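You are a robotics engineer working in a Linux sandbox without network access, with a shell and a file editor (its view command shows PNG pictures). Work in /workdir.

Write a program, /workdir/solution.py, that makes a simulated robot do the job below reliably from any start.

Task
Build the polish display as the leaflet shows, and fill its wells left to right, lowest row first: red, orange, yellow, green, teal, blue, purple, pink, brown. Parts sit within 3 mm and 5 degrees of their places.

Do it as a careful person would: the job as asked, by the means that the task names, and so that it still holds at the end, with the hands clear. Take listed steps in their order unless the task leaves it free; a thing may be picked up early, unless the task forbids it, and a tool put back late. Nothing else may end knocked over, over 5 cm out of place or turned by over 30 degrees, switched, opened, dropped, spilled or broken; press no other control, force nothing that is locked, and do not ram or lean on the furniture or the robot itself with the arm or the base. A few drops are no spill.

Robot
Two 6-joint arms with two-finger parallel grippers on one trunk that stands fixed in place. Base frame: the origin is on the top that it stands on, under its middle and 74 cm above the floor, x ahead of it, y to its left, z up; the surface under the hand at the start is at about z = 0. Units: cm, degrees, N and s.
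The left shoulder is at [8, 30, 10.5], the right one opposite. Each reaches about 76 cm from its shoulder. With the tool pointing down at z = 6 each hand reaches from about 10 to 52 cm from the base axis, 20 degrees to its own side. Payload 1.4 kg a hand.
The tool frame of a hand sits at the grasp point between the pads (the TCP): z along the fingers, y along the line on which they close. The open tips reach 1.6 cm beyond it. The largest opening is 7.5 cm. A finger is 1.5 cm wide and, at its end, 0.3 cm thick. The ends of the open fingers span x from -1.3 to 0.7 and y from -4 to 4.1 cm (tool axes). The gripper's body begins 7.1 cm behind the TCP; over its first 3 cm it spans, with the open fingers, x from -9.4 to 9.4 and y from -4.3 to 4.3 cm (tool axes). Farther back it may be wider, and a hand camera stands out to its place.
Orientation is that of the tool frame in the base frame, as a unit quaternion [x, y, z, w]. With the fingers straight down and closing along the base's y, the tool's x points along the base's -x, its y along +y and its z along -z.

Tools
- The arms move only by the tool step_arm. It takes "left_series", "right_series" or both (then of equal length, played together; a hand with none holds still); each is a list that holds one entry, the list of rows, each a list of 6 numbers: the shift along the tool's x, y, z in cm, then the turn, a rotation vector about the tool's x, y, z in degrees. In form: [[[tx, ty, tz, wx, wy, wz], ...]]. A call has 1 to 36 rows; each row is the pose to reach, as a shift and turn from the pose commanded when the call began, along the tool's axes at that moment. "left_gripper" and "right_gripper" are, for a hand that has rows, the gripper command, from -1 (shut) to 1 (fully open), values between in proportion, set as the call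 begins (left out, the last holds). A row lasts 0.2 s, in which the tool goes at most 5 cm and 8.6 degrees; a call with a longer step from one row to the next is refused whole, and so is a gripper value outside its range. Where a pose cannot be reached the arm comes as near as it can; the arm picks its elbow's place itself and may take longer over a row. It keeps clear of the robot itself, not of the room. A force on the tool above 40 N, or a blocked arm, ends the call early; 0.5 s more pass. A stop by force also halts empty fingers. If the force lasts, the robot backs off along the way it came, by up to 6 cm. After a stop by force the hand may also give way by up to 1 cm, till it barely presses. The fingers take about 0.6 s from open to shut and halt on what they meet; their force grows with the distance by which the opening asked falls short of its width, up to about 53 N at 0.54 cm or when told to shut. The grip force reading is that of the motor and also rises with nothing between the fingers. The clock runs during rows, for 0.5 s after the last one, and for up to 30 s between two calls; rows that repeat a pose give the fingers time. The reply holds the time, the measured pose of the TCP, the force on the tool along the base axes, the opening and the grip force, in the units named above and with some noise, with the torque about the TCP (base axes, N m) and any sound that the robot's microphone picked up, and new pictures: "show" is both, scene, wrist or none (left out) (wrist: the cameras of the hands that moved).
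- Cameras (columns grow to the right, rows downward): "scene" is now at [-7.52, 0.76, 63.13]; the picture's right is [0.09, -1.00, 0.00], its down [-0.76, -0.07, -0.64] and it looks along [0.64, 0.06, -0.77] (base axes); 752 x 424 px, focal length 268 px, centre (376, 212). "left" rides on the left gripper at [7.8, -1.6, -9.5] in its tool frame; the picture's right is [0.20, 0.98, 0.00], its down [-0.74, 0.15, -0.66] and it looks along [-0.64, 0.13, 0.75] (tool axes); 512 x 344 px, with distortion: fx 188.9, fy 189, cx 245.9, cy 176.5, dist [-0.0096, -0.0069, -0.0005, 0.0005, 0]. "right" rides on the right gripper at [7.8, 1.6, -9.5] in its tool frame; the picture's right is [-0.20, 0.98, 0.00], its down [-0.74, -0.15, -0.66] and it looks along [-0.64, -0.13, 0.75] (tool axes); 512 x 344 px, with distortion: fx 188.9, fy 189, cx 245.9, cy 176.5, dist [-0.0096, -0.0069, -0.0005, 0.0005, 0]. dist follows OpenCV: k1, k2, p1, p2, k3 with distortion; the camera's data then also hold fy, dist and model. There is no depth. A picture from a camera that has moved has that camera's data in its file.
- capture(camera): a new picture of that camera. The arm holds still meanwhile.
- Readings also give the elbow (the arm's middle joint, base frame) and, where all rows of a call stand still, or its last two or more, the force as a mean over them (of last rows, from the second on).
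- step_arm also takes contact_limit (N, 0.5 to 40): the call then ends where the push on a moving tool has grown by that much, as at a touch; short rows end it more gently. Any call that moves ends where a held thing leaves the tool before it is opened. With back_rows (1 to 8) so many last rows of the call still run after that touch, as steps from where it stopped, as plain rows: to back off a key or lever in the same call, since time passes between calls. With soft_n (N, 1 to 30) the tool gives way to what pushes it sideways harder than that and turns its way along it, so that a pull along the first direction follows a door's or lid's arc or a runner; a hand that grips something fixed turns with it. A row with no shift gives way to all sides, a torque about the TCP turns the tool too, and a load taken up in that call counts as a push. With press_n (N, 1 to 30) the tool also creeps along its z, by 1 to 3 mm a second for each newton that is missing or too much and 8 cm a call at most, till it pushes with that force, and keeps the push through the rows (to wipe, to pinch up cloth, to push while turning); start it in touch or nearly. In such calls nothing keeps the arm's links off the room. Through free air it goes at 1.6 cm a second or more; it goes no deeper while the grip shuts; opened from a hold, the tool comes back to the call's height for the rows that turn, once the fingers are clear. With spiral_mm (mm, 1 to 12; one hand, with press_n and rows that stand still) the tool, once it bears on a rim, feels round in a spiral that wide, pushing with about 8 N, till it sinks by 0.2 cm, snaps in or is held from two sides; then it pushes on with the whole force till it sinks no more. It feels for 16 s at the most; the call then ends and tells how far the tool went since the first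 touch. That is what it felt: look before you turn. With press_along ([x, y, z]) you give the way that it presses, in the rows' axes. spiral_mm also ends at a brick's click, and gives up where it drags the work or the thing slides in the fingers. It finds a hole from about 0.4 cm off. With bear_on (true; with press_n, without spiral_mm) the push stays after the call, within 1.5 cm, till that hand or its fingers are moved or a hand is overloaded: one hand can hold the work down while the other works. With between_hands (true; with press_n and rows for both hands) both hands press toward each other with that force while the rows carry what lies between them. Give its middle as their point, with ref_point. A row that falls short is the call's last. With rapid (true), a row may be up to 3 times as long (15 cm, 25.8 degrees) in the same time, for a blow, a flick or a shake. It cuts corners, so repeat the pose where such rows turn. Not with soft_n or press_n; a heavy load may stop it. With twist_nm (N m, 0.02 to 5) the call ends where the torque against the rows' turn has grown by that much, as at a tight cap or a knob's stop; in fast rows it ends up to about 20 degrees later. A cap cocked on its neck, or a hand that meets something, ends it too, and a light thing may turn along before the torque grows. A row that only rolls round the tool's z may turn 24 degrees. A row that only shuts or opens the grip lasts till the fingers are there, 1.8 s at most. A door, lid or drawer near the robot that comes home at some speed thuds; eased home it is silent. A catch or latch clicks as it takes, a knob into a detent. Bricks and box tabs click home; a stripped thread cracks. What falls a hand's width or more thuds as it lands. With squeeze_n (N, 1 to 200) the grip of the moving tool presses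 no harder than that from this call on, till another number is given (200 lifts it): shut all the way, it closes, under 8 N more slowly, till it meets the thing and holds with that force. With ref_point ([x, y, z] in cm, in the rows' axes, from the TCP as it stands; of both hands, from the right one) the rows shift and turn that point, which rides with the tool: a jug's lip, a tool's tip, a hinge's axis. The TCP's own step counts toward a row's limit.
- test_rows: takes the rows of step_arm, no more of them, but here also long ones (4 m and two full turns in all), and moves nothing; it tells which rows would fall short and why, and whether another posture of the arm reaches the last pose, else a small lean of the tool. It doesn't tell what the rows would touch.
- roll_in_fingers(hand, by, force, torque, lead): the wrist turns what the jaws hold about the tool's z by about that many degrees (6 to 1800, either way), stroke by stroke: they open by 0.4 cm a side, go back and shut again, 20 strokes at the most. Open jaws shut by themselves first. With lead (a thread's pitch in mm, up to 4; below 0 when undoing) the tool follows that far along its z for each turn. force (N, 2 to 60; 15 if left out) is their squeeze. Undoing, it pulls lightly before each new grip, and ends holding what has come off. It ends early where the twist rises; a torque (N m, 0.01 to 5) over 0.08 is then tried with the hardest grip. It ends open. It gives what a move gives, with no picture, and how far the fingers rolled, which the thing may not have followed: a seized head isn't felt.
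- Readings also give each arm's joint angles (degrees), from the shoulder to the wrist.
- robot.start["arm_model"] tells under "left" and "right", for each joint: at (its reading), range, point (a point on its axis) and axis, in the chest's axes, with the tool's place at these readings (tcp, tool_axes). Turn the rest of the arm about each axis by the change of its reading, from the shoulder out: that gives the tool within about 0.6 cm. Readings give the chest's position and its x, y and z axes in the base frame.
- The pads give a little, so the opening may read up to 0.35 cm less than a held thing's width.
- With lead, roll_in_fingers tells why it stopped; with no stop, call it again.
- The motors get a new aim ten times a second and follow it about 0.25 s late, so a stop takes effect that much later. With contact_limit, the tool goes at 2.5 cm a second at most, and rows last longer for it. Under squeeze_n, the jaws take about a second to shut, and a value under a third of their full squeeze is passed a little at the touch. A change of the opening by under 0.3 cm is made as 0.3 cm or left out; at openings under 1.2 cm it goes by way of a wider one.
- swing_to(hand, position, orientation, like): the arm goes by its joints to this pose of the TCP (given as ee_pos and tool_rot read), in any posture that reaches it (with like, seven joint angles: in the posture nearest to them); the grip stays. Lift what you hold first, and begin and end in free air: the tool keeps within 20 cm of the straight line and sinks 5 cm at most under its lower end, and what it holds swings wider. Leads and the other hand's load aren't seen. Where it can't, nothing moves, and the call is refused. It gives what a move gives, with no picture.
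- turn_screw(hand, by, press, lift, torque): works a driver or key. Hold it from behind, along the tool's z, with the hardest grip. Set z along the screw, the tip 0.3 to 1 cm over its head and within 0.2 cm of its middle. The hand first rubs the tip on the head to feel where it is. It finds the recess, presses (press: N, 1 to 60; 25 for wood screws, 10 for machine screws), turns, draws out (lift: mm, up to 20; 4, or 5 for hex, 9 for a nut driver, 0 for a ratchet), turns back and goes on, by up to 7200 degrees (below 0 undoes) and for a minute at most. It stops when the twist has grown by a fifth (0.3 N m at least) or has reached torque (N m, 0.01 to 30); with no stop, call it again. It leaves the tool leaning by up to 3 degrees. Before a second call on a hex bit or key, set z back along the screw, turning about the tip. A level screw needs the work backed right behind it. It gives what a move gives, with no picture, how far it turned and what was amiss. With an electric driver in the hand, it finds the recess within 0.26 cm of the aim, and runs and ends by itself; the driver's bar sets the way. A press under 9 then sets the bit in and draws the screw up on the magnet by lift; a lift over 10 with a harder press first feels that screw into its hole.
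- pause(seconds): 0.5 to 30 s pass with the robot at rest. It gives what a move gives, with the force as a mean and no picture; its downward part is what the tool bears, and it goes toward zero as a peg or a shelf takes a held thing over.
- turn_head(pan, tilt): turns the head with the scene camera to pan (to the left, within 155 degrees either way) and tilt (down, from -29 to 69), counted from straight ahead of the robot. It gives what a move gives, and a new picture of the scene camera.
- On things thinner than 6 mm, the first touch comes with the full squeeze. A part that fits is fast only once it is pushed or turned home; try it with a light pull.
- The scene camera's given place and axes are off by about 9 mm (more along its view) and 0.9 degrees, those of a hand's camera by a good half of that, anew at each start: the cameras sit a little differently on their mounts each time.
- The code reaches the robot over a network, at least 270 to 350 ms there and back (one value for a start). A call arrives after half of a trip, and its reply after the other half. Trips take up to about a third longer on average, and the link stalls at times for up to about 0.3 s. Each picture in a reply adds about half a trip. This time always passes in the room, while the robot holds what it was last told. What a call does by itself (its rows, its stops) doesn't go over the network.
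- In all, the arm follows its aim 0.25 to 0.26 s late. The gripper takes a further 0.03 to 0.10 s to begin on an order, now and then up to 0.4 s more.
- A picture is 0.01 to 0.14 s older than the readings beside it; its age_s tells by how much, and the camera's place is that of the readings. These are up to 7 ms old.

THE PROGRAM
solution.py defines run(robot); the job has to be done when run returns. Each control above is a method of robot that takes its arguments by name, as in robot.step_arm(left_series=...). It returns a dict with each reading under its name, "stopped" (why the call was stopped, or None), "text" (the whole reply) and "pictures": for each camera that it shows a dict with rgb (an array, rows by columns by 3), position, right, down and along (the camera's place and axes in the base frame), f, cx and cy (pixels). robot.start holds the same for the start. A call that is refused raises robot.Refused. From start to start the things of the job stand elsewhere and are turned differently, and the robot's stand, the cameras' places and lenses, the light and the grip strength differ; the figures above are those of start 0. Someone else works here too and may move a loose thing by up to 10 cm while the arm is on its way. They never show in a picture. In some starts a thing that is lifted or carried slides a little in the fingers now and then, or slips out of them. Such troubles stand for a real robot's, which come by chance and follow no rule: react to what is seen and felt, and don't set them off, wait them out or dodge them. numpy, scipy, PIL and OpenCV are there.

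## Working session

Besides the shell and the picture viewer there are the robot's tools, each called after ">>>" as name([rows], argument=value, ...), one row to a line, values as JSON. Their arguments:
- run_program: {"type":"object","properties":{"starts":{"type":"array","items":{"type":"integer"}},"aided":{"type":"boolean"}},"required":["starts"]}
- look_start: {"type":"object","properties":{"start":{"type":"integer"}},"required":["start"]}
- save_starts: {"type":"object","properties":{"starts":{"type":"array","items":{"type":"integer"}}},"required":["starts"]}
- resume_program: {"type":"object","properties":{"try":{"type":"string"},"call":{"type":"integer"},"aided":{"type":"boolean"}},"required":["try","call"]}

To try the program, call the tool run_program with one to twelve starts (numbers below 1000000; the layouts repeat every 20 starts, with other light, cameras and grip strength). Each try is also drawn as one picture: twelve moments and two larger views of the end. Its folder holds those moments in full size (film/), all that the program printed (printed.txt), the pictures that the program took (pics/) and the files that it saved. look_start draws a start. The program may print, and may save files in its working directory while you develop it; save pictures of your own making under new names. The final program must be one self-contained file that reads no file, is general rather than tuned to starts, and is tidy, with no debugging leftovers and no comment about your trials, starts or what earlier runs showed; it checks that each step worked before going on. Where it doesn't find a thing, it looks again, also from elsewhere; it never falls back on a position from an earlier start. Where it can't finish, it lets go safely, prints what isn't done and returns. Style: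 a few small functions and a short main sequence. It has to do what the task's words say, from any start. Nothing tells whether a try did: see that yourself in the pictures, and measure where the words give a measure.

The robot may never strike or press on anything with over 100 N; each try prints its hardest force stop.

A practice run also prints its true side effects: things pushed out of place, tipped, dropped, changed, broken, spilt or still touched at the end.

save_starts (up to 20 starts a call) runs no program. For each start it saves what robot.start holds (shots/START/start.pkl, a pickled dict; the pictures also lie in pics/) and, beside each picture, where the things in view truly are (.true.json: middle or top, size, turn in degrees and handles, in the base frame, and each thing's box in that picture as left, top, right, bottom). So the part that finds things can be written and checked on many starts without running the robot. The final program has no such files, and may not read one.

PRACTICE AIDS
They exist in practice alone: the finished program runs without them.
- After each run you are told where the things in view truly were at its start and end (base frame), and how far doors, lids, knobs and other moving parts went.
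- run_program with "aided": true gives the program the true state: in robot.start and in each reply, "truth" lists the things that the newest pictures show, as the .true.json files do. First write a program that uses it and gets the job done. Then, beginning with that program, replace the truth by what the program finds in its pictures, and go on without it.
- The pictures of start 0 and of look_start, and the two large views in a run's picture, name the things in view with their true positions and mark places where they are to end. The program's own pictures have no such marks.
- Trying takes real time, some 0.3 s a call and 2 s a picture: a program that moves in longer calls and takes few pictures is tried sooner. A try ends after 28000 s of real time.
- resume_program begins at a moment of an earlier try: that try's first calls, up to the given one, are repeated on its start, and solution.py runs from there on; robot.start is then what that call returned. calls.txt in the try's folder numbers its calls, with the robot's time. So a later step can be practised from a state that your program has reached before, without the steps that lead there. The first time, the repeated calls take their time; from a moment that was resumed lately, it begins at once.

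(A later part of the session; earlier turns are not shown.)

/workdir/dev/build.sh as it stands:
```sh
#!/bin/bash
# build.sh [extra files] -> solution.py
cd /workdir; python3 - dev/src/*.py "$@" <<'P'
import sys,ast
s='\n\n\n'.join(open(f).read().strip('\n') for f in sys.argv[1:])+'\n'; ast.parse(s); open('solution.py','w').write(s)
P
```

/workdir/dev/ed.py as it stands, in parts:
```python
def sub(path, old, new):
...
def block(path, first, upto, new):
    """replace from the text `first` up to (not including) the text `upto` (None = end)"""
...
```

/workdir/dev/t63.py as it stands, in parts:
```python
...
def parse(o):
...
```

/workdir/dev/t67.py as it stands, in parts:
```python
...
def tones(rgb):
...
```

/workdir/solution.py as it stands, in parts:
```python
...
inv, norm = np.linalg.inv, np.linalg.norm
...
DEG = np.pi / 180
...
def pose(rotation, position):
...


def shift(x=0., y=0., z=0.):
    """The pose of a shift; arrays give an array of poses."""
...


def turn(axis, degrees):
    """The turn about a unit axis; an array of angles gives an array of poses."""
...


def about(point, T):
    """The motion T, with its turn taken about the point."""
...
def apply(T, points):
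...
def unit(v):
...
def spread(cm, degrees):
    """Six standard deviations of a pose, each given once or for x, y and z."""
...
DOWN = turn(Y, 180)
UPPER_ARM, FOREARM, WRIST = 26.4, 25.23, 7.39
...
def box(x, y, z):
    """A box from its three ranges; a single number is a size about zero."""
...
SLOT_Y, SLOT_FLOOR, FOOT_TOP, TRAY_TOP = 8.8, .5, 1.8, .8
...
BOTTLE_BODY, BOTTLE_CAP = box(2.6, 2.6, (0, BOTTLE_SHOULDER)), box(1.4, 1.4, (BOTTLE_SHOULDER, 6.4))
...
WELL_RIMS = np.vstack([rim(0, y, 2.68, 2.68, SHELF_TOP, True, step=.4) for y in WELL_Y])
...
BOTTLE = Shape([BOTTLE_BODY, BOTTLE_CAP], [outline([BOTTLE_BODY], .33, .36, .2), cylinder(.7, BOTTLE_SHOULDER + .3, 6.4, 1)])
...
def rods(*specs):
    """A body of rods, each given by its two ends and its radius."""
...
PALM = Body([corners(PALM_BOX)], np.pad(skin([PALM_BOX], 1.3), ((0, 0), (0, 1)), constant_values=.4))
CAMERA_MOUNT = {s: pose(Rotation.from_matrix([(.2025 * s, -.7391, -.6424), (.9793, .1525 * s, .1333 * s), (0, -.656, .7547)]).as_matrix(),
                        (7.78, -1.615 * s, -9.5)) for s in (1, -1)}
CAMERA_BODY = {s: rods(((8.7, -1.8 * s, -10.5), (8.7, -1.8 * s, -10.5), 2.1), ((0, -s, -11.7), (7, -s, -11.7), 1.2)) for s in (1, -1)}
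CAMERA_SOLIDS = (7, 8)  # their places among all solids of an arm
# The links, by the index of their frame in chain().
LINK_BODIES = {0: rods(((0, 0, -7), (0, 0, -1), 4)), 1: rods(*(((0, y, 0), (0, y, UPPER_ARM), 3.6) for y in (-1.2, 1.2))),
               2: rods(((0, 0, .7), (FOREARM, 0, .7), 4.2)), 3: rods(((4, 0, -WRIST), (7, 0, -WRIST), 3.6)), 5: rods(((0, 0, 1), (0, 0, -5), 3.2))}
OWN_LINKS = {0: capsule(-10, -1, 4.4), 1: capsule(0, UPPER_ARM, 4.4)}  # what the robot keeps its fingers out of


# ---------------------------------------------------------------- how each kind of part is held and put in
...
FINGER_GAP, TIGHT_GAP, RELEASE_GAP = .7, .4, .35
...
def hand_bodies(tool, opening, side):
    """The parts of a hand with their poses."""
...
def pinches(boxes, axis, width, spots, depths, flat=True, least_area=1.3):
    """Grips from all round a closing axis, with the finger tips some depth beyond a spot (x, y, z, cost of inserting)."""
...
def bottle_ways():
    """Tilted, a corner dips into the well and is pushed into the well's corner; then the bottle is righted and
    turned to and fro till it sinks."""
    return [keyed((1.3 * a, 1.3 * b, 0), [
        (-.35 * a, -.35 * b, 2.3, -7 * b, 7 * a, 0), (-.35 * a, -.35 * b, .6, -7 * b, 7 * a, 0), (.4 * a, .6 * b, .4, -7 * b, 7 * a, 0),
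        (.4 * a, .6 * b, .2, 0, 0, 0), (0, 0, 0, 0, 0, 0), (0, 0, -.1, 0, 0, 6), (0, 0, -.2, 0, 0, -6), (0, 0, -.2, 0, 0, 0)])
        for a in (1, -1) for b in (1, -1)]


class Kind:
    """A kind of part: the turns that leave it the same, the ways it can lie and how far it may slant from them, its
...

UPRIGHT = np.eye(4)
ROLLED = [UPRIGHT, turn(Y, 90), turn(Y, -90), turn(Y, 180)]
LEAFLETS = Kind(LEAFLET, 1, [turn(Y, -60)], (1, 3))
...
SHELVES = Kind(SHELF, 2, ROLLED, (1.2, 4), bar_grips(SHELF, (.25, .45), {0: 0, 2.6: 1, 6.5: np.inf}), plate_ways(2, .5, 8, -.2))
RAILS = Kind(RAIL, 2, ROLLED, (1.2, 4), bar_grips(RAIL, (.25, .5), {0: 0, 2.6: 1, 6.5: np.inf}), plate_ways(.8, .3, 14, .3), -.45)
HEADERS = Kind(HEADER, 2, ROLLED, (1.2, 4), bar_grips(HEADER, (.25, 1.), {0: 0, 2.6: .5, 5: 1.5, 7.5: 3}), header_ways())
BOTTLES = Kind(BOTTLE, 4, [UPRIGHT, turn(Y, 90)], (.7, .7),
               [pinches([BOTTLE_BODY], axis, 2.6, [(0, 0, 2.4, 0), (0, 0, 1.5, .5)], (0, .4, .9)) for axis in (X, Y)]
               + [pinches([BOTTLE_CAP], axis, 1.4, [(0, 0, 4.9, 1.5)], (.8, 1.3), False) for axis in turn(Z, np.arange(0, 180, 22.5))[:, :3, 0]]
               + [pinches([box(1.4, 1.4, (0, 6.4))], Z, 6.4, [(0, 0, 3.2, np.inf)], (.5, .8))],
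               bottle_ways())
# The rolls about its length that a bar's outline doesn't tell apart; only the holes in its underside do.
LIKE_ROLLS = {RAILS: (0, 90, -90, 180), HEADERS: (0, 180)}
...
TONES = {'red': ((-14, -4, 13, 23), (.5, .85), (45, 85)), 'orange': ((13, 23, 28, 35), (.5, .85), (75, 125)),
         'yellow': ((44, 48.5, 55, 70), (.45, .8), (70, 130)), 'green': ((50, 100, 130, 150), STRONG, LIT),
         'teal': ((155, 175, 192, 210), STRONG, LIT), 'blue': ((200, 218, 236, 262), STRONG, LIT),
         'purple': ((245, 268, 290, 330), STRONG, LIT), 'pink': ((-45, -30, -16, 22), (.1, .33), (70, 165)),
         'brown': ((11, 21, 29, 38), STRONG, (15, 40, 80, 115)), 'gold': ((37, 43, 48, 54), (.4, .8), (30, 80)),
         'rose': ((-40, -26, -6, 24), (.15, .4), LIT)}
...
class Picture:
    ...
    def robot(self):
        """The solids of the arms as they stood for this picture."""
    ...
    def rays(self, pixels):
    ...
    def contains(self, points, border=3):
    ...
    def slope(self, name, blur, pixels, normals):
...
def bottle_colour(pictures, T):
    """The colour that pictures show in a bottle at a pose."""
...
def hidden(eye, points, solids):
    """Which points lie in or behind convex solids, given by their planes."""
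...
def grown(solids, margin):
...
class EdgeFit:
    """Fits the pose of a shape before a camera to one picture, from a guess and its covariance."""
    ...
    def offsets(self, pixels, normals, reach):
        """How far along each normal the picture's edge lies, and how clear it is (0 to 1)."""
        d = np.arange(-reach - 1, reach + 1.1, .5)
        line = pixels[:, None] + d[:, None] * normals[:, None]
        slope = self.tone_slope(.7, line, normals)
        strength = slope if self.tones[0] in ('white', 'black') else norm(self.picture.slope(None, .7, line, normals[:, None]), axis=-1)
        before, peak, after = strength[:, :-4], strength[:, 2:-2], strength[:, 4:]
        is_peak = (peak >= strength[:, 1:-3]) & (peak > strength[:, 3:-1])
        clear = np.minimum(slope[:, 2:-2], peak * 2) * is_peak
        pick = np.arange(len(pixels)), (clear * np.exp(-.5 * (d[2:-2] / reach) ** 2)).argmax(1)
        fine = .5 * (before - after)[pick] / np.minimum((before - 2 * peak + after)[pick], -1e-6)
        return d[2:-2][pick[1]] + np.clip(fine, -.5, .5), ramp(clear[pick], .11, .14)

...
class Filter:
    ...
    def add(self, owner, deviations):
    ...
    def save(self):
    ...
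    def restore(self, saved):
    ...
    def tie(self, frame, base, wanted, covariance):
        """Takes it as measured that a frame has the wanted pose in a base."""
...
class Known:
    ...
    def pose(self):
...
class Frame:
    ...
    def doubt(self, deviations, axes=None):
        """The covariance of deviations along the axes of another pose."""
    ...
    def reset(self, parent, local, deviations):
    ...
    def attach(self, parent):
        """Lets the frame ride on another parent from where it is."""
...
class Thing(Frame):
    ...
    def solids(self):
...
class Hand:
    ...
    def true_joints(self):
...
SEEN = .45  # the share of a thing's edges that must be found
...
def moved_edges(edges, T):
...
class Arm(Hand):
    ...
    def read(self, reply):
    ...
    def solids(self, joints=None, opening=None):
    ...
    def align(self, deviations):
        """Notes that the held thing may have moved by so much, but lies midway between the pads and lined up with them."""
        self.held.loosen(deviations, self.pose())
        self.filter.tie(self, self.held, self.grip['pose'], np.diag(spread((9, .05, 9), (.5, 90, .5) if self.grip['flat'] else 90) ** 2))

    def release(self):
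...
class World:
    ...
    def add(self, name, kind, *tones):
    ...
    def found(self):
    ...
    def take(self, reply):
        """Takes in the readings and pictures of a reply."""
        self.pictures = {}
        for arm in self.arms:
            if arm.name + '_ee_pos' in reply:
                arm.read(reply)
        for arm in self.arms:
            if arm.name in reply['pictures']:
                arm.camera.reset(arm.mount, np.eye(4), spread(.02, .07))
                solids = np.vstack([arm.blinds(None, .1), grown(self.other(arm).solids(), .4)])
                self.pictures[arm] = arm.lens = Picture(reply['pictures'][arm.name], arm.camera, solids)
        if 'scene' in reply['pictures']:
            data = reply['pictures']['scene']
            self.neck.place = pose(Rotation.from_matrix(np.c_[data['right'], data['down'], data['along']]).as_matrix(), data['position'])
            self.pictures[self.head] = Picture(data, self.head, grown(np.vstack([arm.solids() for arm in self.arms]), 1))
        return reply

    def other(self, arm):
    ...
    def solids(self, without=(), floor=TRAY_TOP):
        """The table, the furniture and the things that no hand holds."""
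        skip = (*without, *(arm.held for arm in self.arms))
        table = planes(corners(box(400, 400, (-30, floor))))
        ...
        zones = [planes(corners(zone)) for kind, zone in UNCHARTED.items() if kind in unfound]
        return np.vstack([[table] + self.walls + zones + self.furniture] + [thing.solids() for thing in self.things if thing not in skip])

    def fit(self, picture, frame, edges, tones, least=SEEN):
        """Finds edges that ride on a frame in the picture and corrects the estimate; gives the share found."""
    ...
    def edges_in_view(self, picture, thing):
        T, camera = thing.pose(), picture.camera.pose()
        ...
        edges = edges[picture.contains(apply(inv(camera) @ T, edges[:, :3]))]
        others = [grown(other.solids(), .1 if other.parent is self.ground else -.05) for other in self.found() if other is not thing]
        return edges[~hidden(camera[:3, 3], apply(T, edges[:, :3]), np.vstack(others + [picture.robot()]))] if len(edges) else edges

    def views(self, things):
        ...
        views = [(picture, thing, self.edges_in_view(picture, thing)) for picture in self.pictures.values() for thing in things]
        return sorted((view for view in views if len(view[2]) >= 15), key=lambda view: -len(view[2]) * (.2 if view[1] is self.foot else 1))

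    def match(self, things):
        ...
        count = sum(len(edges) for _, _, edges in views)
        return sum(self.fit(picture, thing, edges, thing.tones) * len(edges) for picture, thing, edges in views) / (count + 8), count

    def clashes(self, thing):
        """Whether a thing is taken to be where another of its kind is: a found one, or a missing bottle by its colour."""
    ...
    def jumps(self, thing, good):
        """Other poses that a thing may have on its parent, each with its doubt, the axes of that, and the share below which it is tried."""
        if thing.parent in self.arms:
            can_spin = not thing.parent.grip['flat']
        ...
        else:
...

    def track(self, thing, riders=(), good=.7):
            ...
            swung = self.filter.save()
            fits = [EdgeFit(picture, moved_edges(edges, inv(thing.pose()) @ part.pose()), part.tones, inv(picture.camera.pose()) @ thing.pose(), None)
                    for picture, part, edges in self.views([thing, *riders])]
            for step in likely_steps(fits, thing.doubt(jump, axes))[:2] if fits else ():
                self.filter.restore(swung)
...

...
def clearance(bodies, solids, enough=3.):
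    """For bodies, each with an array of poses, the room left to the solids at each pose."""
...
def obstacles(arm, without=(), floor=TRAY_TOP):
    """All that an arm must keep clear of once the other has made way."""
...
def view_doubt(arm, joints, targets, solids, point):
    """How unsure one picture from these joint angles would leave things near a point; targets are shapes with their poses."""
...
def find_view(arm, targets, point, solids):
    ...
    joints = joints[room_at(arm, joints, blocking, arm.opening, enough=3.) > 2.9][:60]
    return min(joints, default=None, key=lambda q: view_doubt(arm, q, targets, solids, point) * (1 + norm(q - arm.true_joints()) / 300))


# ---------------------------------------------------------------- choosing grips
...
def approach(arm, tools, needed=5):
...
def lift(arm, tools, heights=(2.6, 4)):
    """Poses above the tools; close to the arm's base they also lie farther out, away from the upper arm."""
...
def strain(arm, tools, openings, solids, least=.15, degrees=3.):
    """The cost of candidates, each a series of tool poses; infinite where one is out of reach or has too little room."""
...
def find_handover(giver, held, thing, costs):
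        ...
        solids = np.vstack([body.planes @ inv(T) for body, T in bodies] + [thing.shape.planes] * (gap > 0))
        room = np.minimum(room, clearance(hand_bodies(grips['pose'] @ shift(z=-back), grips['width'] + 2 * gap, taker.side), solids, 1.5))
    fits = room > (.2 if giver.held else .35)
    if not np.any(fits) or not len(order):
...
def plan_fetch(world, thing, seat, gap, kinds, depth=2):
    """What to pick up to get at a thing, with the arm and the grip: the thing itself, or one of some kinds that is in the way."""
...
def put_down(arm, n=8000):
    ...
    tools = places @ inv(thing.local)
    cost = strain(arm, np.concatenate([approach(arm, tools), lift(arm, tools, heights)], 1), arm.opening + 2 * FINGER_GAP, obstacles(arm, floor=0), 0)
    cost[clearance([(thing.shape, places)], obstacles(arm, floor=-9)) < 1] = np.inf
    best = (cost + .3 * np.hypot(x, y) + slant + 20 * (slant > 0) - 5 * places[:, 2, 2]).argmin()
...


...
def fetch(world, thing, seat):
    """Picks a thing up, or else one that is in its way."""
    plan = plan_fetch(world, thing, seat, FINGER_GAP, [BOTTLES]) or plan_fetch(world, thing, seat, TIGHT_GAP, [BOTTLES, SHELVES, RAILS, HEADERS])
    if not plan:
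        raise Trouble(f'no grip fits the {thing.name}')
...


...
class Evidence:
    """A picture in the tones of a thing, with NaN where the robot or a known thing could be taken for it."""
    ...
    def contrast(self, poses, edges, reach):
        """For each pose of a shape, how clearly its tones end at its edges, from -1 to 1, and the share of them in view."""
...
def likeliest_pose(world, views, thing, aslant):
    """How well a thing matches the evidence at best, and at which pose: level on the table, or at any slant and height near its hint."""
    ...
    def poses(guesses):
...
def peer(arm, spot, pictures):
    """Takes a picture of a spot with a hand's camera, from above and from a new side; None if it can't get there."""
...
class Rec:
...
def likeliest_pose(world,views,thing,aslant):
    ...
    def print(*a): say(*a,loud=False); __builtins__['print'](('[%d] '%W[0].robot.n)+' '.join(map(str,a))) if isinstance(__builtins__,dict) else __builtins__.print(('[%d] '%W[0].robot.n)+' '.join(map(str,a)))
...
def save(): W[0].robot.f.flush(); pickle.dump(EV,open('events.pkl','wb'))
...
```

```bash
cd /workdir; cat dev/src/80_search.py dev/src/90_main.py
```

```text
# ---------------------------------------------------------------- finding the parts

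TABLE = box((2, 66), (-62, 76), 0)


class Evidence:
    """A picture in the tones of a thing, with NaN where the robot or a known thing could be taken for it."""

    def __init__(self, world, picture, thing):
        self.picture, camera = picture, picture.camera.pose()
        self.eye, self.to_camera = camera[:3, 3], inv(camera)
        pixels = np.stack(np.meshgrid(*(np.arange(1., n, 4) for n in picture.size)), -1)
        rays = unit(picture.rays(pixels)) @ camera[:3, :3].T
        ends = self.eye + rays * (self.eye[2] / np.maximum(-rays[:, 2:], .1))
        alike = [t for t in world.found() if t.kind is LEAFLETS or t.tones[0] in TONES or not (thing.tumbled or thing.tones[0] in TONES)]
        solids = np.vstack([grown(t.solids(), .2) for t in alike] + [picture.robot()])
        covered = np.concatenate([hidden(self.eye, part, solids) for part in np.array_split(ends, 10)]).reshape(pixels.shape[:2])
        mask = cv2.resize(np.where(covered, np.nan, 0), tuple(picture.size), interpolation=cv2.INTER_NEAREST).astype(np.float32)
        mask[[0, -1]] = mask[:, [0, -1]] = np.nan
        self.images = [cv2.GaussianBlur(np.maximum(picture.tone(tone), .25), (0, 0), .8) + mask for tone in thing.tones]
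        self.near_tone = cv2.dilate(np.nan_to_num(self.images[0]), np.ones((7, 7))) - (.85 if thing.tones[0] == 'white' else .6)

    def pixels(self, points):
        return self.picture.project(apply(self.to_camera, points))

    def contrast(self, poses, edges, reach):
        """For each pose of a shape, how clearly its tones end at its edges, from -1 to 1, and the share of them in view."""
        place, face1, face2, radius, tone, is_rim = edges[:, :3], edges[:, 6:9], edges[:, 9:12], edges[:, 12:13], edges[:, 13], edges[:, 14:15]
        eyes = np.einsum('nji,nj->ni', poses[:, :3, :3], self.eye - poses[:, :3, 3])
        facing1, facing2 = (eyes @ face.T - (place * face).sum(1) - norm(eyes, axis=1)[:, None] * edges[:, 15] for face in (face1, face2))
        shows = np.where(is_rim.T, facing1 > 0, facing1 * facing2 < 0)
        out = np.where(is_rim, face2, .75 * (face1 + face2))
        inner, outer = (self.picture.project(apply(self.to_camera @ poses, place + (radius + s * reach) * out)) for s in (-1, 1))
        steps = np.choose(tone.astype(int), [sample(image, inner) - sample(image, outer) for image in self.images])
        total = shows.sum(1) + 1
        return (np.tanh(4 * np.nan_to_num(steps)) * shows).sum(1) / total, (shows & ~np.isnan(steps)).sum(1) / total


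def likeliest_pose(world, views, thing, aslant):
    """How well a thing matches the evidence at best, and at which pose: level on the table, or at any slant and height near its hint."""
    kind, edges = thing.kind, thing.shape.marks
    core, taken = thing.shape.balls[:, :3].mean(0, keepdims=True), world.solids([thing], -.5)
    rests = np.array(kind.rests if thing.tumbled or kind is BOTTLES else kind.rests[:1])
    yaw, top = (180, TRAY_TOP) if kind.loose else (25, 0)
    ranges = np.array([*TABLE[:2], (0, top), (-yaw, yaw), (0, 0), (0, 0), (0, len(rests))])
    if aslant:
        ranges[:3], ranges[4:6] = box(36, 36, (0, 16)) + thing.hint[:, None] * ((1,), (1,), (0,)), (-45, 45)

    def poses(guesses):
        x, y, z, about_z, about_x, about_y, rest = guesses.T
        return shift(x, y, z) @ turn(Z, about_z) @ (turn(X, about_x) @ turn(Y, about_y) if aslant else UPRIGHT) @ rests[rest.astype(int)]

    def scores(guesses, reach, count):
        some, places = edges[RANDOM.permutation(len(edges))[:count]], poses(guesses)
        clear, in_view = np.sum([view.contrast(places, some, reach) for view in views], axis=0)
        is_free = distances(apply(places, core)[:, 0], taken).min(0) > .3 if thing.tumbled else 1
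        return is_free * clear / (in_view + 1) - .02 * (3 if aslant else (guesses[:, 2] - top / 2) ** 2 + (guesses[:, 6] >= 1))

    batches = []
    for _ in range(100 if aslant else 20 * len(rests) if kind.loose else 8):
        guesses = RANDOM.uniform(*ranges.T, (20000, 7))
        cores = apply(poses(guesses), core)[:, 0]
        votes = np.sum([sample(view.near_tone, view.pixels(cores)) > 0 for view in views], axis=0)
        guesses = guesses[votes >= max(1 + aslant, (votes.max() + 1) // 2)]
        if len(guesses):
            batches.append(guesses[np.argsort(-scores(guesses, .7, 40))[:10 if kind.loose else 30]])
    if not batches:
        return -1, None
    guesses, sizes = np.vstack(batches), np.ptp(thing.shape.bounds, axis=1)
    tilts = aslant * 2 / np.hypot(sizes[[1, 0]], sizes[2]) / DEG
    scatter = np.linspace(0, 1.5, 30)[:, None] * (1, 1, .5 + aslant / 2, 2 / norm(sizes[:2]) / DEG, *tilts, 0)
    stages = (120, .7, 70), (50, .6, 120), (20, .5, 200), (8, .4, 300), (4, .4, 400)
    for keep, reach, count in [(len(guesses), 0, 200)] + [stage for stage in stages for _ in range(1 + 2 * aslant)]:
        tries = guesses[:keep, None] + RANDOM.normal(size=(30, 7))[:30 if reach else 1] * scatter[:30 if reach else 1] * reach
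        if kind is SHELVES and reach:
            tries[:, -2:] = guesses[:keep, None]
            tries[:, -2:, :3] += poses(guesses[:keep])[:, None, :3, 1] * np.array(WELL_Y[::2])[:, None]
        score = scores(tries.reshape(-1, 7), reach or .7, count).reshape(len(tries), -1)
        order = np.argsort(-score.max(1))
        guesses = tries[order, score.argmax(1)[order]]
    return score.max(), poses(guesses)[0]


def detect(world, pictures, thing):
    """Looks for a thing all over some pictures. One picture vouches for a white thing that hasn't tumbled; others need two
    from different sides."""
    views = [Evidence(world, picture, thing) for picture in pictures]
    _, T, aslant = max(((*likeliest_pose(world, views, thing, aslant), aslant) for aslant in {False, thing.tumbled}), key=lambda best: best[0])
    if T is None:
        return
    middle, witnesses = apply(T, thing.shape.middle), []
    for view in views:
        clear, in_view = np.ravel(view.contrast(T[None], thing.shape.marks, .4))
        if clear > (.5 if thing.kind is SHELVES and not thing.tumbled else .3):
            witnesses.append(view)
    if not witnesses or thing.kind is BOTTLES and bottle_colour([view.picture for view in witnesses], T) != thing.tones[0]:
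        return
    if thing.kind is SHELVES and max(view.contrast(T[None], WELL_RIMS, .3)[0][0] for view in witnesses) < .15:
        T = T @ about(thing.shape.middle, DOWN)
    thing.hint, rays = middle, unit(middle - [view.eye for view in witnesses])
    if thing.tones[0] == 'white' and not thing.tumbled or (rays @ rays.T).min() < np.cos(20 * DEG):
        camera, before = witnesses[-1].picture.camera, world.filter.save()
        thing.reset(camera, inv(camera.pose()) @ T, spread(.6, 4 + 3 * aslant))
        thing.attach(world.ground)
        if not aslant:
            loose = thing.kind.loose
            lying = thing.doubt(spread((9, 9, .5 if loose else .05), (*np.maximum(thing.kind.slant, 3 * thing.tumbled), 90)), shift(*middle) @ turn(Z, np.arctan2(-T[0, 1], T[1, 1]) / DEG))
            world.filter.tie(thing, world.ground, shift(z=TRAY_TOP / 2 * loose - apply(T, thing.shape.balls[:, :3])[:, 2].min()) @ T, lying)
        thing.found = max(world.fit(view.picture, thing, world.edges_in_view(view.picture, thing), thing.tones) for view in witnesses[::-1]) > SEEN
        if not thing.found or world.clashes(thing):
            world.filter.restore(before)


def peer(arm, spot, pictures):
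    """Takes a picture of a spot with a hand's camera, from above and from a new side; None if it can't get there."""
    world = arm.world
    joints = viewpoints(arm, spot, 22, 42, 8000)
    joints = joints[room_at(arm, joints, surroundings(arm) if world.other(arm).held else obstacles(arm), arm.opening) > 2.9]
    if arm.held or not len(joints):
        return None
    eyes = (arm.frames(joints)[6] @ CAMERA_MOUNT[arm.side])[:, :3, 3]
    rays, earlier = unit(spot - eyes), unit(spot - [picture.camera.pose()[:3, 3] for picture in pictures])
    order = np.argsort(np.maximum((rays @ earlier.T).max(1), .85) + .4 * rays[:, 2] + norm(joints - REST[arm.side], axis=1) / 1500)
    goal = joints[min(order[:30], key=lambda k: hidden(eyes[k], spot[None], arm.blinds(joints[k], 1.5))[0])]
    try:
        make_way(world.other(arm), arm.solids(goal))
        travel(arm, goal)
    except Trouble:
        return None
    world.look([arm])
    return world.pictures[arm]


def overview(world, pan):
    """Takes a picture with the head's camera."""
    world.take(world.robot.turn_head(pan=pan, tilt=55))
    world.observe()
    return world.pictures[world.head]


def least_seen(world, pictures):
    """A free spot around the foot that shows in few of the pictures."""
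    (x, y, _), things = world.foot.middle(), np.vstack([thing.solids() for thing in world.found()])
    spots = RANDOM.uniform((8, y - 55, 3), (x + 18, y + 45, 3), (150, 3))
    spots = spots[distances(spots, np.vstack([things] + [arm.solids() for arm in world.arms])).min(0) > 1]
    cameras = [picture.camera.pose() for picture in pictures]
    return spots[sum(picture.contains(apply(inv(camera), spots), 15) & ~hidden(camera[:3, 3], spots, np.vstack([things, picture.robot()]))
                     for picture, camera in zip(pictures, cameras)).argmin()]


def search_pictures(world, pictures):
    """Takes pictures from more and more places, mostly of the spots where the missing things seem to be."""
    for arm in world.arms:
        if not arm.held:
            travel(arm, REST[arm.side], min(arm.opening + 1, FULL_OPENING))
    for pan in (20, -15, 0, 40, -35):
        if len(pictures) < 2 or not world.foot.found:
            yield overview(world, pan)
    if not world.foot.found:
        raise Trouble('the foot is nowhere to be seen')
    world.walls = world.walls or [planes(corners(wall) + world.foot.middle()) for wall in WALLS]
    for arm in world.arms:
        if not arm.aligned:
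            arm.aligned = True
            yield peer(arm, world.foot.middle() + 8 * arm.side * Y, pictures)
    for attempt in range(12):
        hints = [thing.hint for thing in world.things if not thing.found and thing.hint is not None]
        spot = hints[attempt % len(hints)] if hints and attempt % 3 < 2 else least_seen(world, pictures)
        near, far = world.arms[::1 if spot[1] > 0 else -1]
        yield peer(near, spot, pictures) or peer(far, spot, pictures)


def search(world):
    """Looks for the missing things until all are found, or there is nowhere left to look from."""
    pictures, count = [], len(world.filter.blocks)
    try:
        for picture in filter(None, search_pictures(world, pictures)):
            picture.camera = Frame(picture.camera, np.eye(4), spread(0, 0))
            picture.camera.attach(world.ground)
            pictures.append(picture)
            for thing in world.things:
                if not thing.found:
                    detect(world, pictures[:2] + pictures[2:][-4:], thing)
            if world.found() == world.things:
                break
    finally:
        world.filter.truncate(count)
    world.stale = False
    for thing in world.things:
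        if thing.kind.loose and thing.parent is world.ground:
            thing.loosen(spread(.2, 1))


def survey(world):
    """Learns how the hands' cameras sit, lifts the hands out of the way and finds the parts."""
    for arm in world.arms:
        world.calibrate(arm)
    for arm in world.arms:
        arm.move(shift(0, -2 * arm.side, 6) @ arm.pose() @ turn(Y, -20))
    world.surveying = True
    search(world)
    bottles = [thing for thing in world.things if thing.kind is BOTTLES]
    if not all(bottle.found for bottle in bottles):
        # One may have been taken for another.
        for bottle in bottles:
            bottle.found = False
        search(world)
    world.surveying = False


# ---------------------------------------------------------------- the job

TRIES = 10


def list_steps(world):
    """The leaflet's steps in their order, each as the parts that can go on a seat, and that seat on the foot."""
    world.add('leaflet', LEAFLETS, 'white')
    world.foot = world.add('foot', FEET, 'white')
    panels = [world.add('side panel', PANELS, 'black') for _ in range(2)]
    shelves = [world.add('shelf', SHELVES, 'white') for _ in range(3)]
    rail, *rows, top = (shift(x, 0, SLOT_FLOOR + height) for _, _, height, x, _, _ in STEPS)
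    wells = [row @ shift(0, y, WELL_FLOOR) for row in rows for y in WELL_Y]
    return ([(panels, shift(0, y, SLOT_FLOOR)) for y in (SLOT_Y, -SLOT_Y)] + [(shelves, row) for row in rows]
            + [([world.add('rail', RAILS, 'gold')], rail)]
            + [([world.add(colour + ' bottle', BOTTLES, colour, 'gold')], well) for colour, well in zip(COLOURS, wells)]
            + [([world.add('header', HEADERS, 'rose')], top)])


def install(world, things, seat):
    """Gets one of these things on the seat, and tries again after each trouble."""
    troubles = 0
    while not any(thing.seat is seat for thing in things):
        loose = [thing for thing in things if thing.seat is None]
        thing = loose[0]
        try:
            for arm in world.arms:
                if arm.held and not (arm.held.found and arm.held in loose):
                    put_down(arm)
            if world.stale or not any(thing.found for thing in loose):
                search(world)
            thing = min(loose, key=lambda t: (not t.found, t.parent not in world.arms, t.middle()[1] + 10 * t.misses - 150 * t.tumbled))
            if not thing.found:
                raise Trouble(f'the {thing.name} is nowhere to be seen')
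            advance(world, thing, seat)
        except (Trouble, world.robot.Refused) as trouble:
            thing.misses, troubles = thing.misses + 1, troubles + 1
            if troubles == TRIES:
                raise Trouble(trouble)
            if thing.misses % 4 == 0 and thing.found and thing.parent is world.ground:
                world.lose(thing)
            print(f'Trying again: {trouble}.')


def clear_hands(world):
    for arm in world.arms:
        if arm.held:
            put_down(arm)
    for arm in world.arms:
        travel(arm, REST[arm.side])


def run(robot):
    world = World(robot)
    steps = list_steps(world)
    try:
        survey(world)
        for things, seat in steps:
            install(world, things, seat)
    except (Trouble, robot.Refused) as trouble:
        print(f'Giving up: {trouble}.')
    try:
        clear_hands(world)
    except (Trouble, robot.Refused) as trouble:
        print(f'The hands are not parked: {trouble}.')
    missing = [thing.name for thing in world.things if thing.kind.loose and thing.seat is None]
    print('Not in place: ' + ', '.join(missing) + '.' if missing else 'The display is built and filled.')
```

```bash
cd /workdir; dev/build.sh; awk '{l=length($0); if(l>120)a++; if(l>130)b++; if(l>140)c++; if(l>150)d++} END{print a,b,c,d,NR}' solution.py; awk 'length($0)>135{print FILENAME":"FNR": "length($0)}' dev/src/* | tr '\n' ' ' | sed 's#dev/src/##g'; python3 -m pyflakes solution.py 2>&1 | head; cat dev/ed.py
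```

```text
116 46 9 1 1952
20_shapes.py:152: 138 20_shapes.py:158: 147 25_kinds.py:65: 136 25_kinds.py:109: 144 30_vision.py:161: 136 50_robot.py:55: 137 50_robot.py:136: 137 50_robot.py:149: 138 50_robot.py:177: 139 50_robot.py:193: 140 50_robot.py:213: 150 60_plan.py:170: 136 65_grips.py:80: 138 70_skills.py:80: 150 70_skills.py:247: 145 80_search.py:15: 137 80_search.py:28: 143 80_search.py:30: 138 80_search.py:40: 137 80_search.py:51: 137 80_search.py:88: 143 80_search.py:107: 188 80_search.py:108: 140 80_search.py:109: 147 80_search.py:147: 138 90_main.py:32: 136 
python3.13: No module named pyflakes
def sub(path, old, new):
    path=__import__('glob').glob('/workdir/dev/src/%s*'%path)[0] if '/' not in path else path
    s=open(path).read(); assert s.count(old)==1,(path,old,s.count(old)); open(path,'w').write(s.replace(old,new))
def block(path, first, upto, new):
    """replace from the text `first` up to (not including) the text `upto` (None = end)"""
    path=__import__('glob').glob('/workdir/dev/src/%s*'%path)[0] if '/' not in path else path
    s=open(path).read(); assert s.count(first)==1,(path,first,s.count(first)); a=s.index(first); b=s.index(upto,a+1) if upto else len(s)
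    open(path,'w').write(s[:a]+new+s[b:])
```

```bash
cd /workdir; cat > /tmp/w1.py <<'EOF'
exec(open('/workdir/dev/ed.py').read())
sub('20', """CAMERA_BODY = {s: rods(((8.7, -1.8 * s, -10.5), (8.7, -1.8 * s, -10.5), 2.1), ((0, -s, -11.7), (7, -s, -11.7), 1.2)) for s in (1, -1)}""",
"""CAMERA_BODY = {s: rods(((8.7, -1.8 * s, -10.5), (8.7, -1.8 * s, -10.5), 2.1), ((0, -s, -11.7), (7, -s, -11.7), 1.2))
               for s in (1, -1)}""")
sub('20', """CAMERA_MOUNT = {s: pose(Rotation.from_matrix([(.2025 * s, -.7391, -.6424), (.9793, .1525 * s, .1333 * s), (0, -.656, .7547)]).as_matrix(),
                        (7.78, -1.615 * s, -9.5)) for s in (1, -1)}""",
"""CAMERA_AXES = {s: Rotation.from_matrix([(.2025 * s, -.7391, -.6424), (.9793, .1525 * s, .1333 * s), (0, -.656, .7547)])
               for s in (1, -1)}
CAMERA_MOUNT = {s: pose(CAMERA_AXES[s].as_matrix(), (7.78, -1.615 * s, -9.5)) for s in (1, -1)}""")
sub('20', """LINK_BODIES = {0: rods(((0, 0, -7), (0, 0, -1), 4)), 1: rods(*(((0, y, 0), (0, y, UPPER_ARM), 3.6) for y in (-1.2, 1.2))),
               2: rods(((0, 0, .7), (FOREARM, 0, .7), 4.2)), 3: rods(((4, 0, -WRIST), (7, 0, -WRIST), 3.6)), 5: rods(((0, 0, 1), (0, 0, -5), 3.2))}""",
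"""LINK_BODIES = {0: rods(((0, 0, -7), (0, 0, -1), 4)),
               1: rods(*(((0, y, 0), (0, y, UPPER_ARM), 3.6) for y in (-1.2, 1.2))),
               2: rods(((0, 0, .7), (FOREARM, 0, .7), 4.2)),
               3: rods(((4, 0, -WRIST), (7, 0, -WRIST), 3.6)),
               5: rods(((0, 0, 1), (0, 0, -5), 3.2))}""")
sub('25', """BOTTLES = Kind(BOTTLE, 4, [UPRIGHT, turn(Y, 90)], (.7, .7),
               [pinches([BOTTLE_BODY], axis, 2.6, [(0, 0, 2.4, 0), (0, 0, 1.5, .5)], (0, .4, .9)) for axis in (X, Y)]
               + [pinches([BOTTLE_CAP], axis, 1.4, [(0, 0, 4.9, 1.5)], (.8, 1.3), False) for axis in turn(Z, np.arange(0, 180, 22.5))[:, :3, 0]]
               + [pinches([box(1.4, 1.4, (0, 6.4))], Z, 6.4, [(0, 0, 3.2, np.inf)], (.5, .8))],
               bottle_ways())
""", """BOTTLES = Kind(BOTTLE, 4, [UPRIGHT, turn(Y, 90)], (.7, .7), bottle_grips(), bottle_ways())
""")
sub('25', """UPRIGHT = np.eye(4)
""", '''def bottle_grips():
    """Grips on a bottle's body, on its round cap and, for one that lies, from end to end."""
    around = turn(Z, np.arange(0, 180, 22.5))[:, :3, 0]
    return ([pinches([BOTTLE_BODY], axis, 2.6, [(0, 0, 2.4, 0), (0, 0, 1.5, .5)], (0, .4, .9)) for axis in (X, Y)]
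            + [pinches([BOTTLE_CAP], axis, 1.4, [(0, 0, 4.9, 1.5)], (.8, 1.3), False) for axis in around]
            + [pinches([box(1.4, 1.4, (0, 6.4))], Z, 6.4, [(0, 0, 3.2, np.inf)], (.5, .8))])


UPRIGHT = np.eye(4)
''')
sub('25', """        (-.35 * a, -.35 * b, 2.3, -7 * b, 7 * a, 0), (-.35 * a, -.35 * b, .6, -7 * b, 7 * a, 0), (.4 * a, .6 * b, .4, -7 * b, 7 * a, 0),
        (.4 * a, .6 * b, .2, 0, 0, 0), (0, 0, 0, 0, 0, 0), (0, 0, -.1, 0, 0, 6), (0, 0, -.2, 0, 0, -6), (0, 0, -.2, 0, 0, 0)])
""", """        (-.35 * a, -.35 * b, 2.3, -7 * b, 7 * a, 0), (-.35 * a, -.35 * b, .6, -7 * b, 7 * a, 0),
        (.4 * a, .6 * b, .4, -7 * b, 7 * a, 0), (.4 * a, .6 * b, .2, 0, 0, 0),
        (0, 0, 0, 0, 0, 0), (0, 0, -.1, 0, 0, 6), (0, 0, -.2, 0, 0, -6), (0, 0, -.2, 0, 0, 0)])
""")
sub('30', """            strength = slope if""" if False else """        strength = slope if self.tones[0] in ('white', 'black') else norm(self.picture.slope(None, .7, line, normals[:, None]), axis=-1)
""", """        is_plain = self.tones[0] in ('white', 'black')
        strength = slope if is_plain else norm(self.picture.slope(None, .7, line, normals[:, None]), axis=-1)
""")
sub('50', """            self.neck.place = pose(Rotation.from_matrix(np.c_[data['right'], data['down'], data['along']]).as_matrix(), data['position'])
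""", """            axes = Rotation.from_matrix(np.c_[data['right'], data['down'], data['along']])
            self.neck.place = pose(axes.as_matrix(), data['position'])
""")
sub('50', """        self.filter.tie(self, self.held, self.grip['pose'], np.diag(spread((9, .05, 9), (.5, 90, .5) if self.grip['flat'] else 90) ** 2))
""", """        play = spread((9, .05, 9), (.5, 90, .5) if self.grip['flat'] else 90)
        self.filter.tie(self, self.held, self.grip['pose'], np.diag(play ** 2))
""")
sub('50', """        return np.vstack([[table] + self.walls + zones + self.furniture] + [thing.solids() for thing in self.things if thing not in skip])
""", """        things = [thing.solids() for thing in self.things if thing not in skip]
        return np.vstack([[table] + self.walls + zones + self.furniture] + things)
""")
sub('50', """        others = [grown(other.solids(), .1 if other.parent is self.ground else -.05) for other in self.found() if other is not thing]
        return edges[~hidden(camera[:3, 3], apply(T, edges[:, :3]), np.vstack(others + [picture.robot()]))] if len(edges) else edges
""", """        if not len(edges):
            return edges
        others = [grown(t.solids(), .1 if t.parent is self.ground else -.05) for t in self.found() if t is not thing]
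        return edges[~hidden(camera[:3, 3], apply(T, edges[:, :3]), np.vstack(others + [picture.robot()]))]
""")
sub('50', """        return sorted((view for view in views if len(view[2]) >= 15), key=lambda view: -len(view[2]) * (.2 if view[1] is self.foot else 1))
""", """        views = [view for view in views if len(view[2]) >= 15]
        return sorted(views, key=lambda view: -len(view[2]) * (.2 if view[1] is self.foot else 1))
""")
sub('50', """        return sum(self.fit(picture, thing, edges, thing.tones) * len(edges) for picture, thing, edges in views) / (count + 8), count
""", """        found = sum(self.fit(picture, thing, edges, thing.tones) * len(edges) for picture, thing, edges in views)
        return found / (count + 8), count
""")
sub('50', '''        """Other poses that a thing may have on its parent, each with its doubt, the axes of that, and the share below which it is tried."""
''', '''        """Other poses that a thing may have on its parent, each with its doubt, the axes of that doubt, and the share
        of edges below which it is tried."""
''')
sub('50', """            fits = [EdgeFit(picture, moved_edges(edges, inv(thing.pose()) @ part.pose()), part.tones, inv(picture.camera.pose()) @ thing.pose(), None)
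                    for picture, part, edges in self.views([thing, *riders])]
""", """            T = thing.pose()
            fits = [EdgeFit(picture, moved_edges(edges, inv(T) @ part.pose()), part.tones, inv(picture.camera.pose()) @ T, None)
                    for picture, part, edges in self.views([thing, *riders])]
""")
sub('60', """    return min(joints, default=None, key=lambda q: view_doubt(arm, q, targets, solids, point) * (1 + norm(q - arm.true_joints()) / 300))
""", """    return min(joints, default=None,
               key=lambda q: view_doubt(arm, q, targets, solids, point) * (1 + norm(q - arm.true_joints()) / 300))
""")
sub('65', """        room = np.minimum(room, clearance(hand_bodies(grips['pose'] @ shift(z=-back), grips['width'] + 2 * gap, taker.side), solids, 1.5))
""", """        taking = hand_bodies(grips['pose'] @ shift(z=-back), grips['width'] + 2 * gap, taker.side)
        room = np.minimum(room, clearance(taking, solids, 1.5))
""")
sub('70', """    cost = strain(arm, np.concatenate([approach(arm, tools), lift(arm, tools, heights)], 1), arm.opening + 2 * FINGER_GAP, obstacles(arm, floor=0), 0)
""", """    ways = np.concatenate([approach(arm, tools), lift(arm, tools, heights)], 1)
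    cost = strain(arm, ways, arm.opening + 2 * FINGER_GAP, obstacles(arm, floor=0), 0)
""")
sub('70', """    plan = plan_fetch(world, thing, seat, FINGER_GAP, [BOTTLES]) or plan_fetch(world, thing, seat, TIGHT_GAP, [BOTTLES, SHELVES, RAILS, HEADERS])
""", """    plan = (plan_fetch(world, thing, seat, FINGER_GAP, [BOTTLES])
            or plan_fetch(world, thing, seat, TIGHT_GAP, [BOTTLES, SHELVES, RAILS, HEADERS]))
""")
sub('80', """        alike = [t for t in world.found() if t.kind is LEAFLETS or t.tones[0] in TONES or not (thing.tumbled or thing.tones[0] in TONES)]
""", """        is_plain = not (thing.tumbled or thing.tones[0] in TONES)
        alike = [t for t in world.found() if t.kind is LEAFLETS or t.tones[0] in TONES or is_plain]
""")
sub('80', """        place, face1, face2, radius, tone, is_rim = edges[:, :3], edges[:, 6:9], edges[:, 9:12], edges[:, 12:13], edges[:, 13], edges[:, 14:15]
        eyes = np.einsum('nji,nj->ni', poses[:, :3, :3], self.eye - poses[:, :3, 3])
        facing1, facing2 = (eyes @ face.T - (place * face).sum(1) - norm(eyes, axis=1)[:, None] * edges[:, 15] for face in (face1, face2))
""", """        place, face1, face2 = edges[:, :3], edges[:, 6:9], edges[:, 9:12]
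        radius, tone, is_rim, gloss = edges[:, 12:13], edges[:, 13], edges[:, 14:15], edges[:, 15]
        eyes = np.einsum('nji,nj->ni', poses[:, :3, :3], self.eye - poses[:, :3, 3])
        facing1, facing2 = (eyes @ face.T - (place * face).sum(1) - norm(eyes, axis=1)[:, None] * gloss for face in (face1, face2))
""")
sub('80', '''    """How well a thing matches the evidence at best, and at which pose: level on the table, or at any slant and height near its hint."""
''', '''    """How well a thing matches the evidence at best, and at which pose: level on the table, or at any slant and height
    near its hint."""
''')
sub('80', """        return shift(x, y, z) @ turn(Z, about_z) @ (turn(X, about_x) @ turn(Y, about_y) if aslant else UPRIGHT) @ rests[rest.astype(int)]
""", """        slant = turn(X, about_x) @ turn(Y, about_y) if aslant else UPRIGHT
        return shift(x, y, z) @ turn(Z, about_z) @ slant @ rests[rest.astype(int)]
""")
block('80', 'def detect(world, pictures, thing):', 'def peer(', '''def lay_level(world, thing, T):
    """Notes that a thing seen at a pose rests level on the table or, if it is loose, perhaps on a tray."""
    loose, slant = thing.kind.loose, np.maximum(thing.kind.slant, 3 * thing.tumbled)
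    axes = shift(*apply(T, thing.shape.middle)) @ turn(Z, np.arctan2(-T[0, 1], T[1, 1]) / DEG)
    resting = shift(z=TRAY_TOP / 2 * loose - apply(T, thing.shape.balls[:, :3])[:, 2].min()) @ T
    world.filter.tie(thing, world.ground, resting, thing.doubt(spread((9, 9, .5 if loose else .05), (*slant, 90)), axes))


def detect(world, pictures, thing):
    """Looks for a thing all over some pictures. One picture vouches for a white thing that hasn't tumbled; others need two
    from different sides."""
    views = [Evidence(world, picture, thing) for picture in pictures]
    guesses = [(*likeliest_pose(world, views, thing, aslant), aslant) for aslant in {False, thing.tumbled}]
    _, T, aslant = max(guesses, key=lambda guess: guess[0])
    if T is None:
        return
    middle, needed = apply(T, thing.shape.middle), .5 if thing.kind is SHELVES and not thing.tumbled else .3
    witnesses = [view for view in views if view.contrast(T[None], thing.shape.marks, .4)[0][0] > needed]
    if not witnesses or thing.kind is BOTTLES and bottle_colour([view.picture for view in witnesses], T) != thing.tones[0]:
        return
    if thing.kind is SHELVES and max(view.contrast(T[None], WELL_RIMS, .3)[0][0] for view in witnesses) < .15:
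        T = T @ about(thing.shape.middle, DOWN)
    thing.hint, rays = middle, unit(middle - [view.eye for view in witnesses])
    if thing.tones[0] == 'white' and not thing.tumbled or (rays @ rays.T).min() < np.cos(20 * DEG):
        camera, before = witnesses[-1].picture.camera, world.filter.save()
        thing.reset(camera, inv(camera.pose()) @ T, spread(.6, 4 + 3 * aslant))
        thing.attach(world.ground)
        if not aslant:
            lay_level(world, thing, T)
        thing.found = max(world.fit(view.picture, thing, world.edges_in_view(view.picture, thing), thing.tones)
                          for view in witnesses[::-1]) > SEEN
        if not thing.found or world.clashes(thing):
            world.filter.restore(before)


''')
sub('80', """    return spots[sum(picture.contains(apply(inv(camera), spots), 15) & ~hidden(camera[:3, 3], spots, np.vstack([things, picture.robot()]))
                     for picture, camera in zip(pictures, cameras)).argmin()]
""", """    shown = [picture.contains(apply(inv(camera), spots), 15) & ~hidden(camera[:3, 3], spots, np.vstack([things, picture.robot()]))
             for picture, camera in zip(pictures, cameras)]
    return spots[sum(shown).argmin()]
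""")
sub('90', """            thing = min(loose, key=lambda t: (not t.found, t.parent not in world.arms, t.middle()[1] + 10 * t.misses - 150 * t.tumbled))
""", """            thing = min(loose, key=lambda t: urgency(world, t))
""")
sub('90', """def install(world, things, seat):""", '''def urgency(world, thing):
    """Sorts like parts: one in a hand comes first, then one that has tumbled, then the rest from right to left."""
    return not thing.found, thing.parent not in world.arms, thing.middle()[1] + 10 * thing.misses - 150 * thing.tumbled


def install(world, things, seat):''')
EOF
python3 /tmp/w1.py && dev/build.sh && awk 'length($0)>130{print FILENAME":"FNR": "length($0)}' dev/src/* | tr '\n' ' ' | sed 's#dev/src/##g'; python3 - <<'EOF'
import ast,re
s=open('/workdir/solution.py').read(); t=ast.parse(s)
names=set()
for n in ast.walk(t):
    if isinstance(n,(ast.FunctionDef,ast.ClassDef)): names.add(n.name)
for n in t.body:
    if isinstance(n,ast.Assign):
        for x in ast.walk(n.targets[0]):
            if isinstance(x,ast.Name): names.add(x.id)
print('\nunused:',[n for n in names if len(re.findall(r'\b%s\b'%n,s))<2])
# unused locals / attrs
for f in ast.walk(t):
    if isinstance(f,ast.FunctionDef):
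        st={x.id for x in ast.walk(f) if isinstance(x,ast.Name) and isinstance(x.ctx,ast.Store)}|{a.arg for a in f.args.args}
        ld={x.id for x in ast.walk(f) if isinstance(x,ast.Name) and isinstance(x.ctx,ast.Load)}
        if st-ld-{'_','self'}: print(f.name,st-ld-{'_','self'})
st={x.attr for x in ast.walk(t) if isinstance(x,ast.Attribute) and isinstance(x.ctx,ast.Store)}
ld={x.attr for x in ast.walk(t) if isinstance(x,ast.Attribute) and isinstance(x.ctx,ast.Load)}
print(st-ld)
EOF
```

```text
20_shapes.py:95: 135 20_shapes.py:100: 132 25_kinds.py:5: 135 25_kinds.py:46: 132 25_kinds.py:57: 135 25_kinds.py:88: 133 30_vision.py:92: 131 30_vision.py:199: 131 50_robot.py:5: 133 50_robot.py:208: 132 60_plan.py:77: 133 60_plan.py:132: 131 65_grips.py:5: 134 65_grips.py:90: 133 70_skills.py:243: 133 80_search.py:32: 131 80_search.py:132: 131 
unused: []
set()
```

```bash
cd /workdir; cp -r dev/src dev/src_065; python3 -c "import solution; print('ok')"; grep -n "truth\|open(\|pickle\|import " solution.py
```

```text
ok
8:import itertools
9:from functools import lru_cache
11:import cv2
12:import numpy as np
13:from scipy.spatial import ConvexHull
14:from scipy.spatial.transform import Rotation
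```

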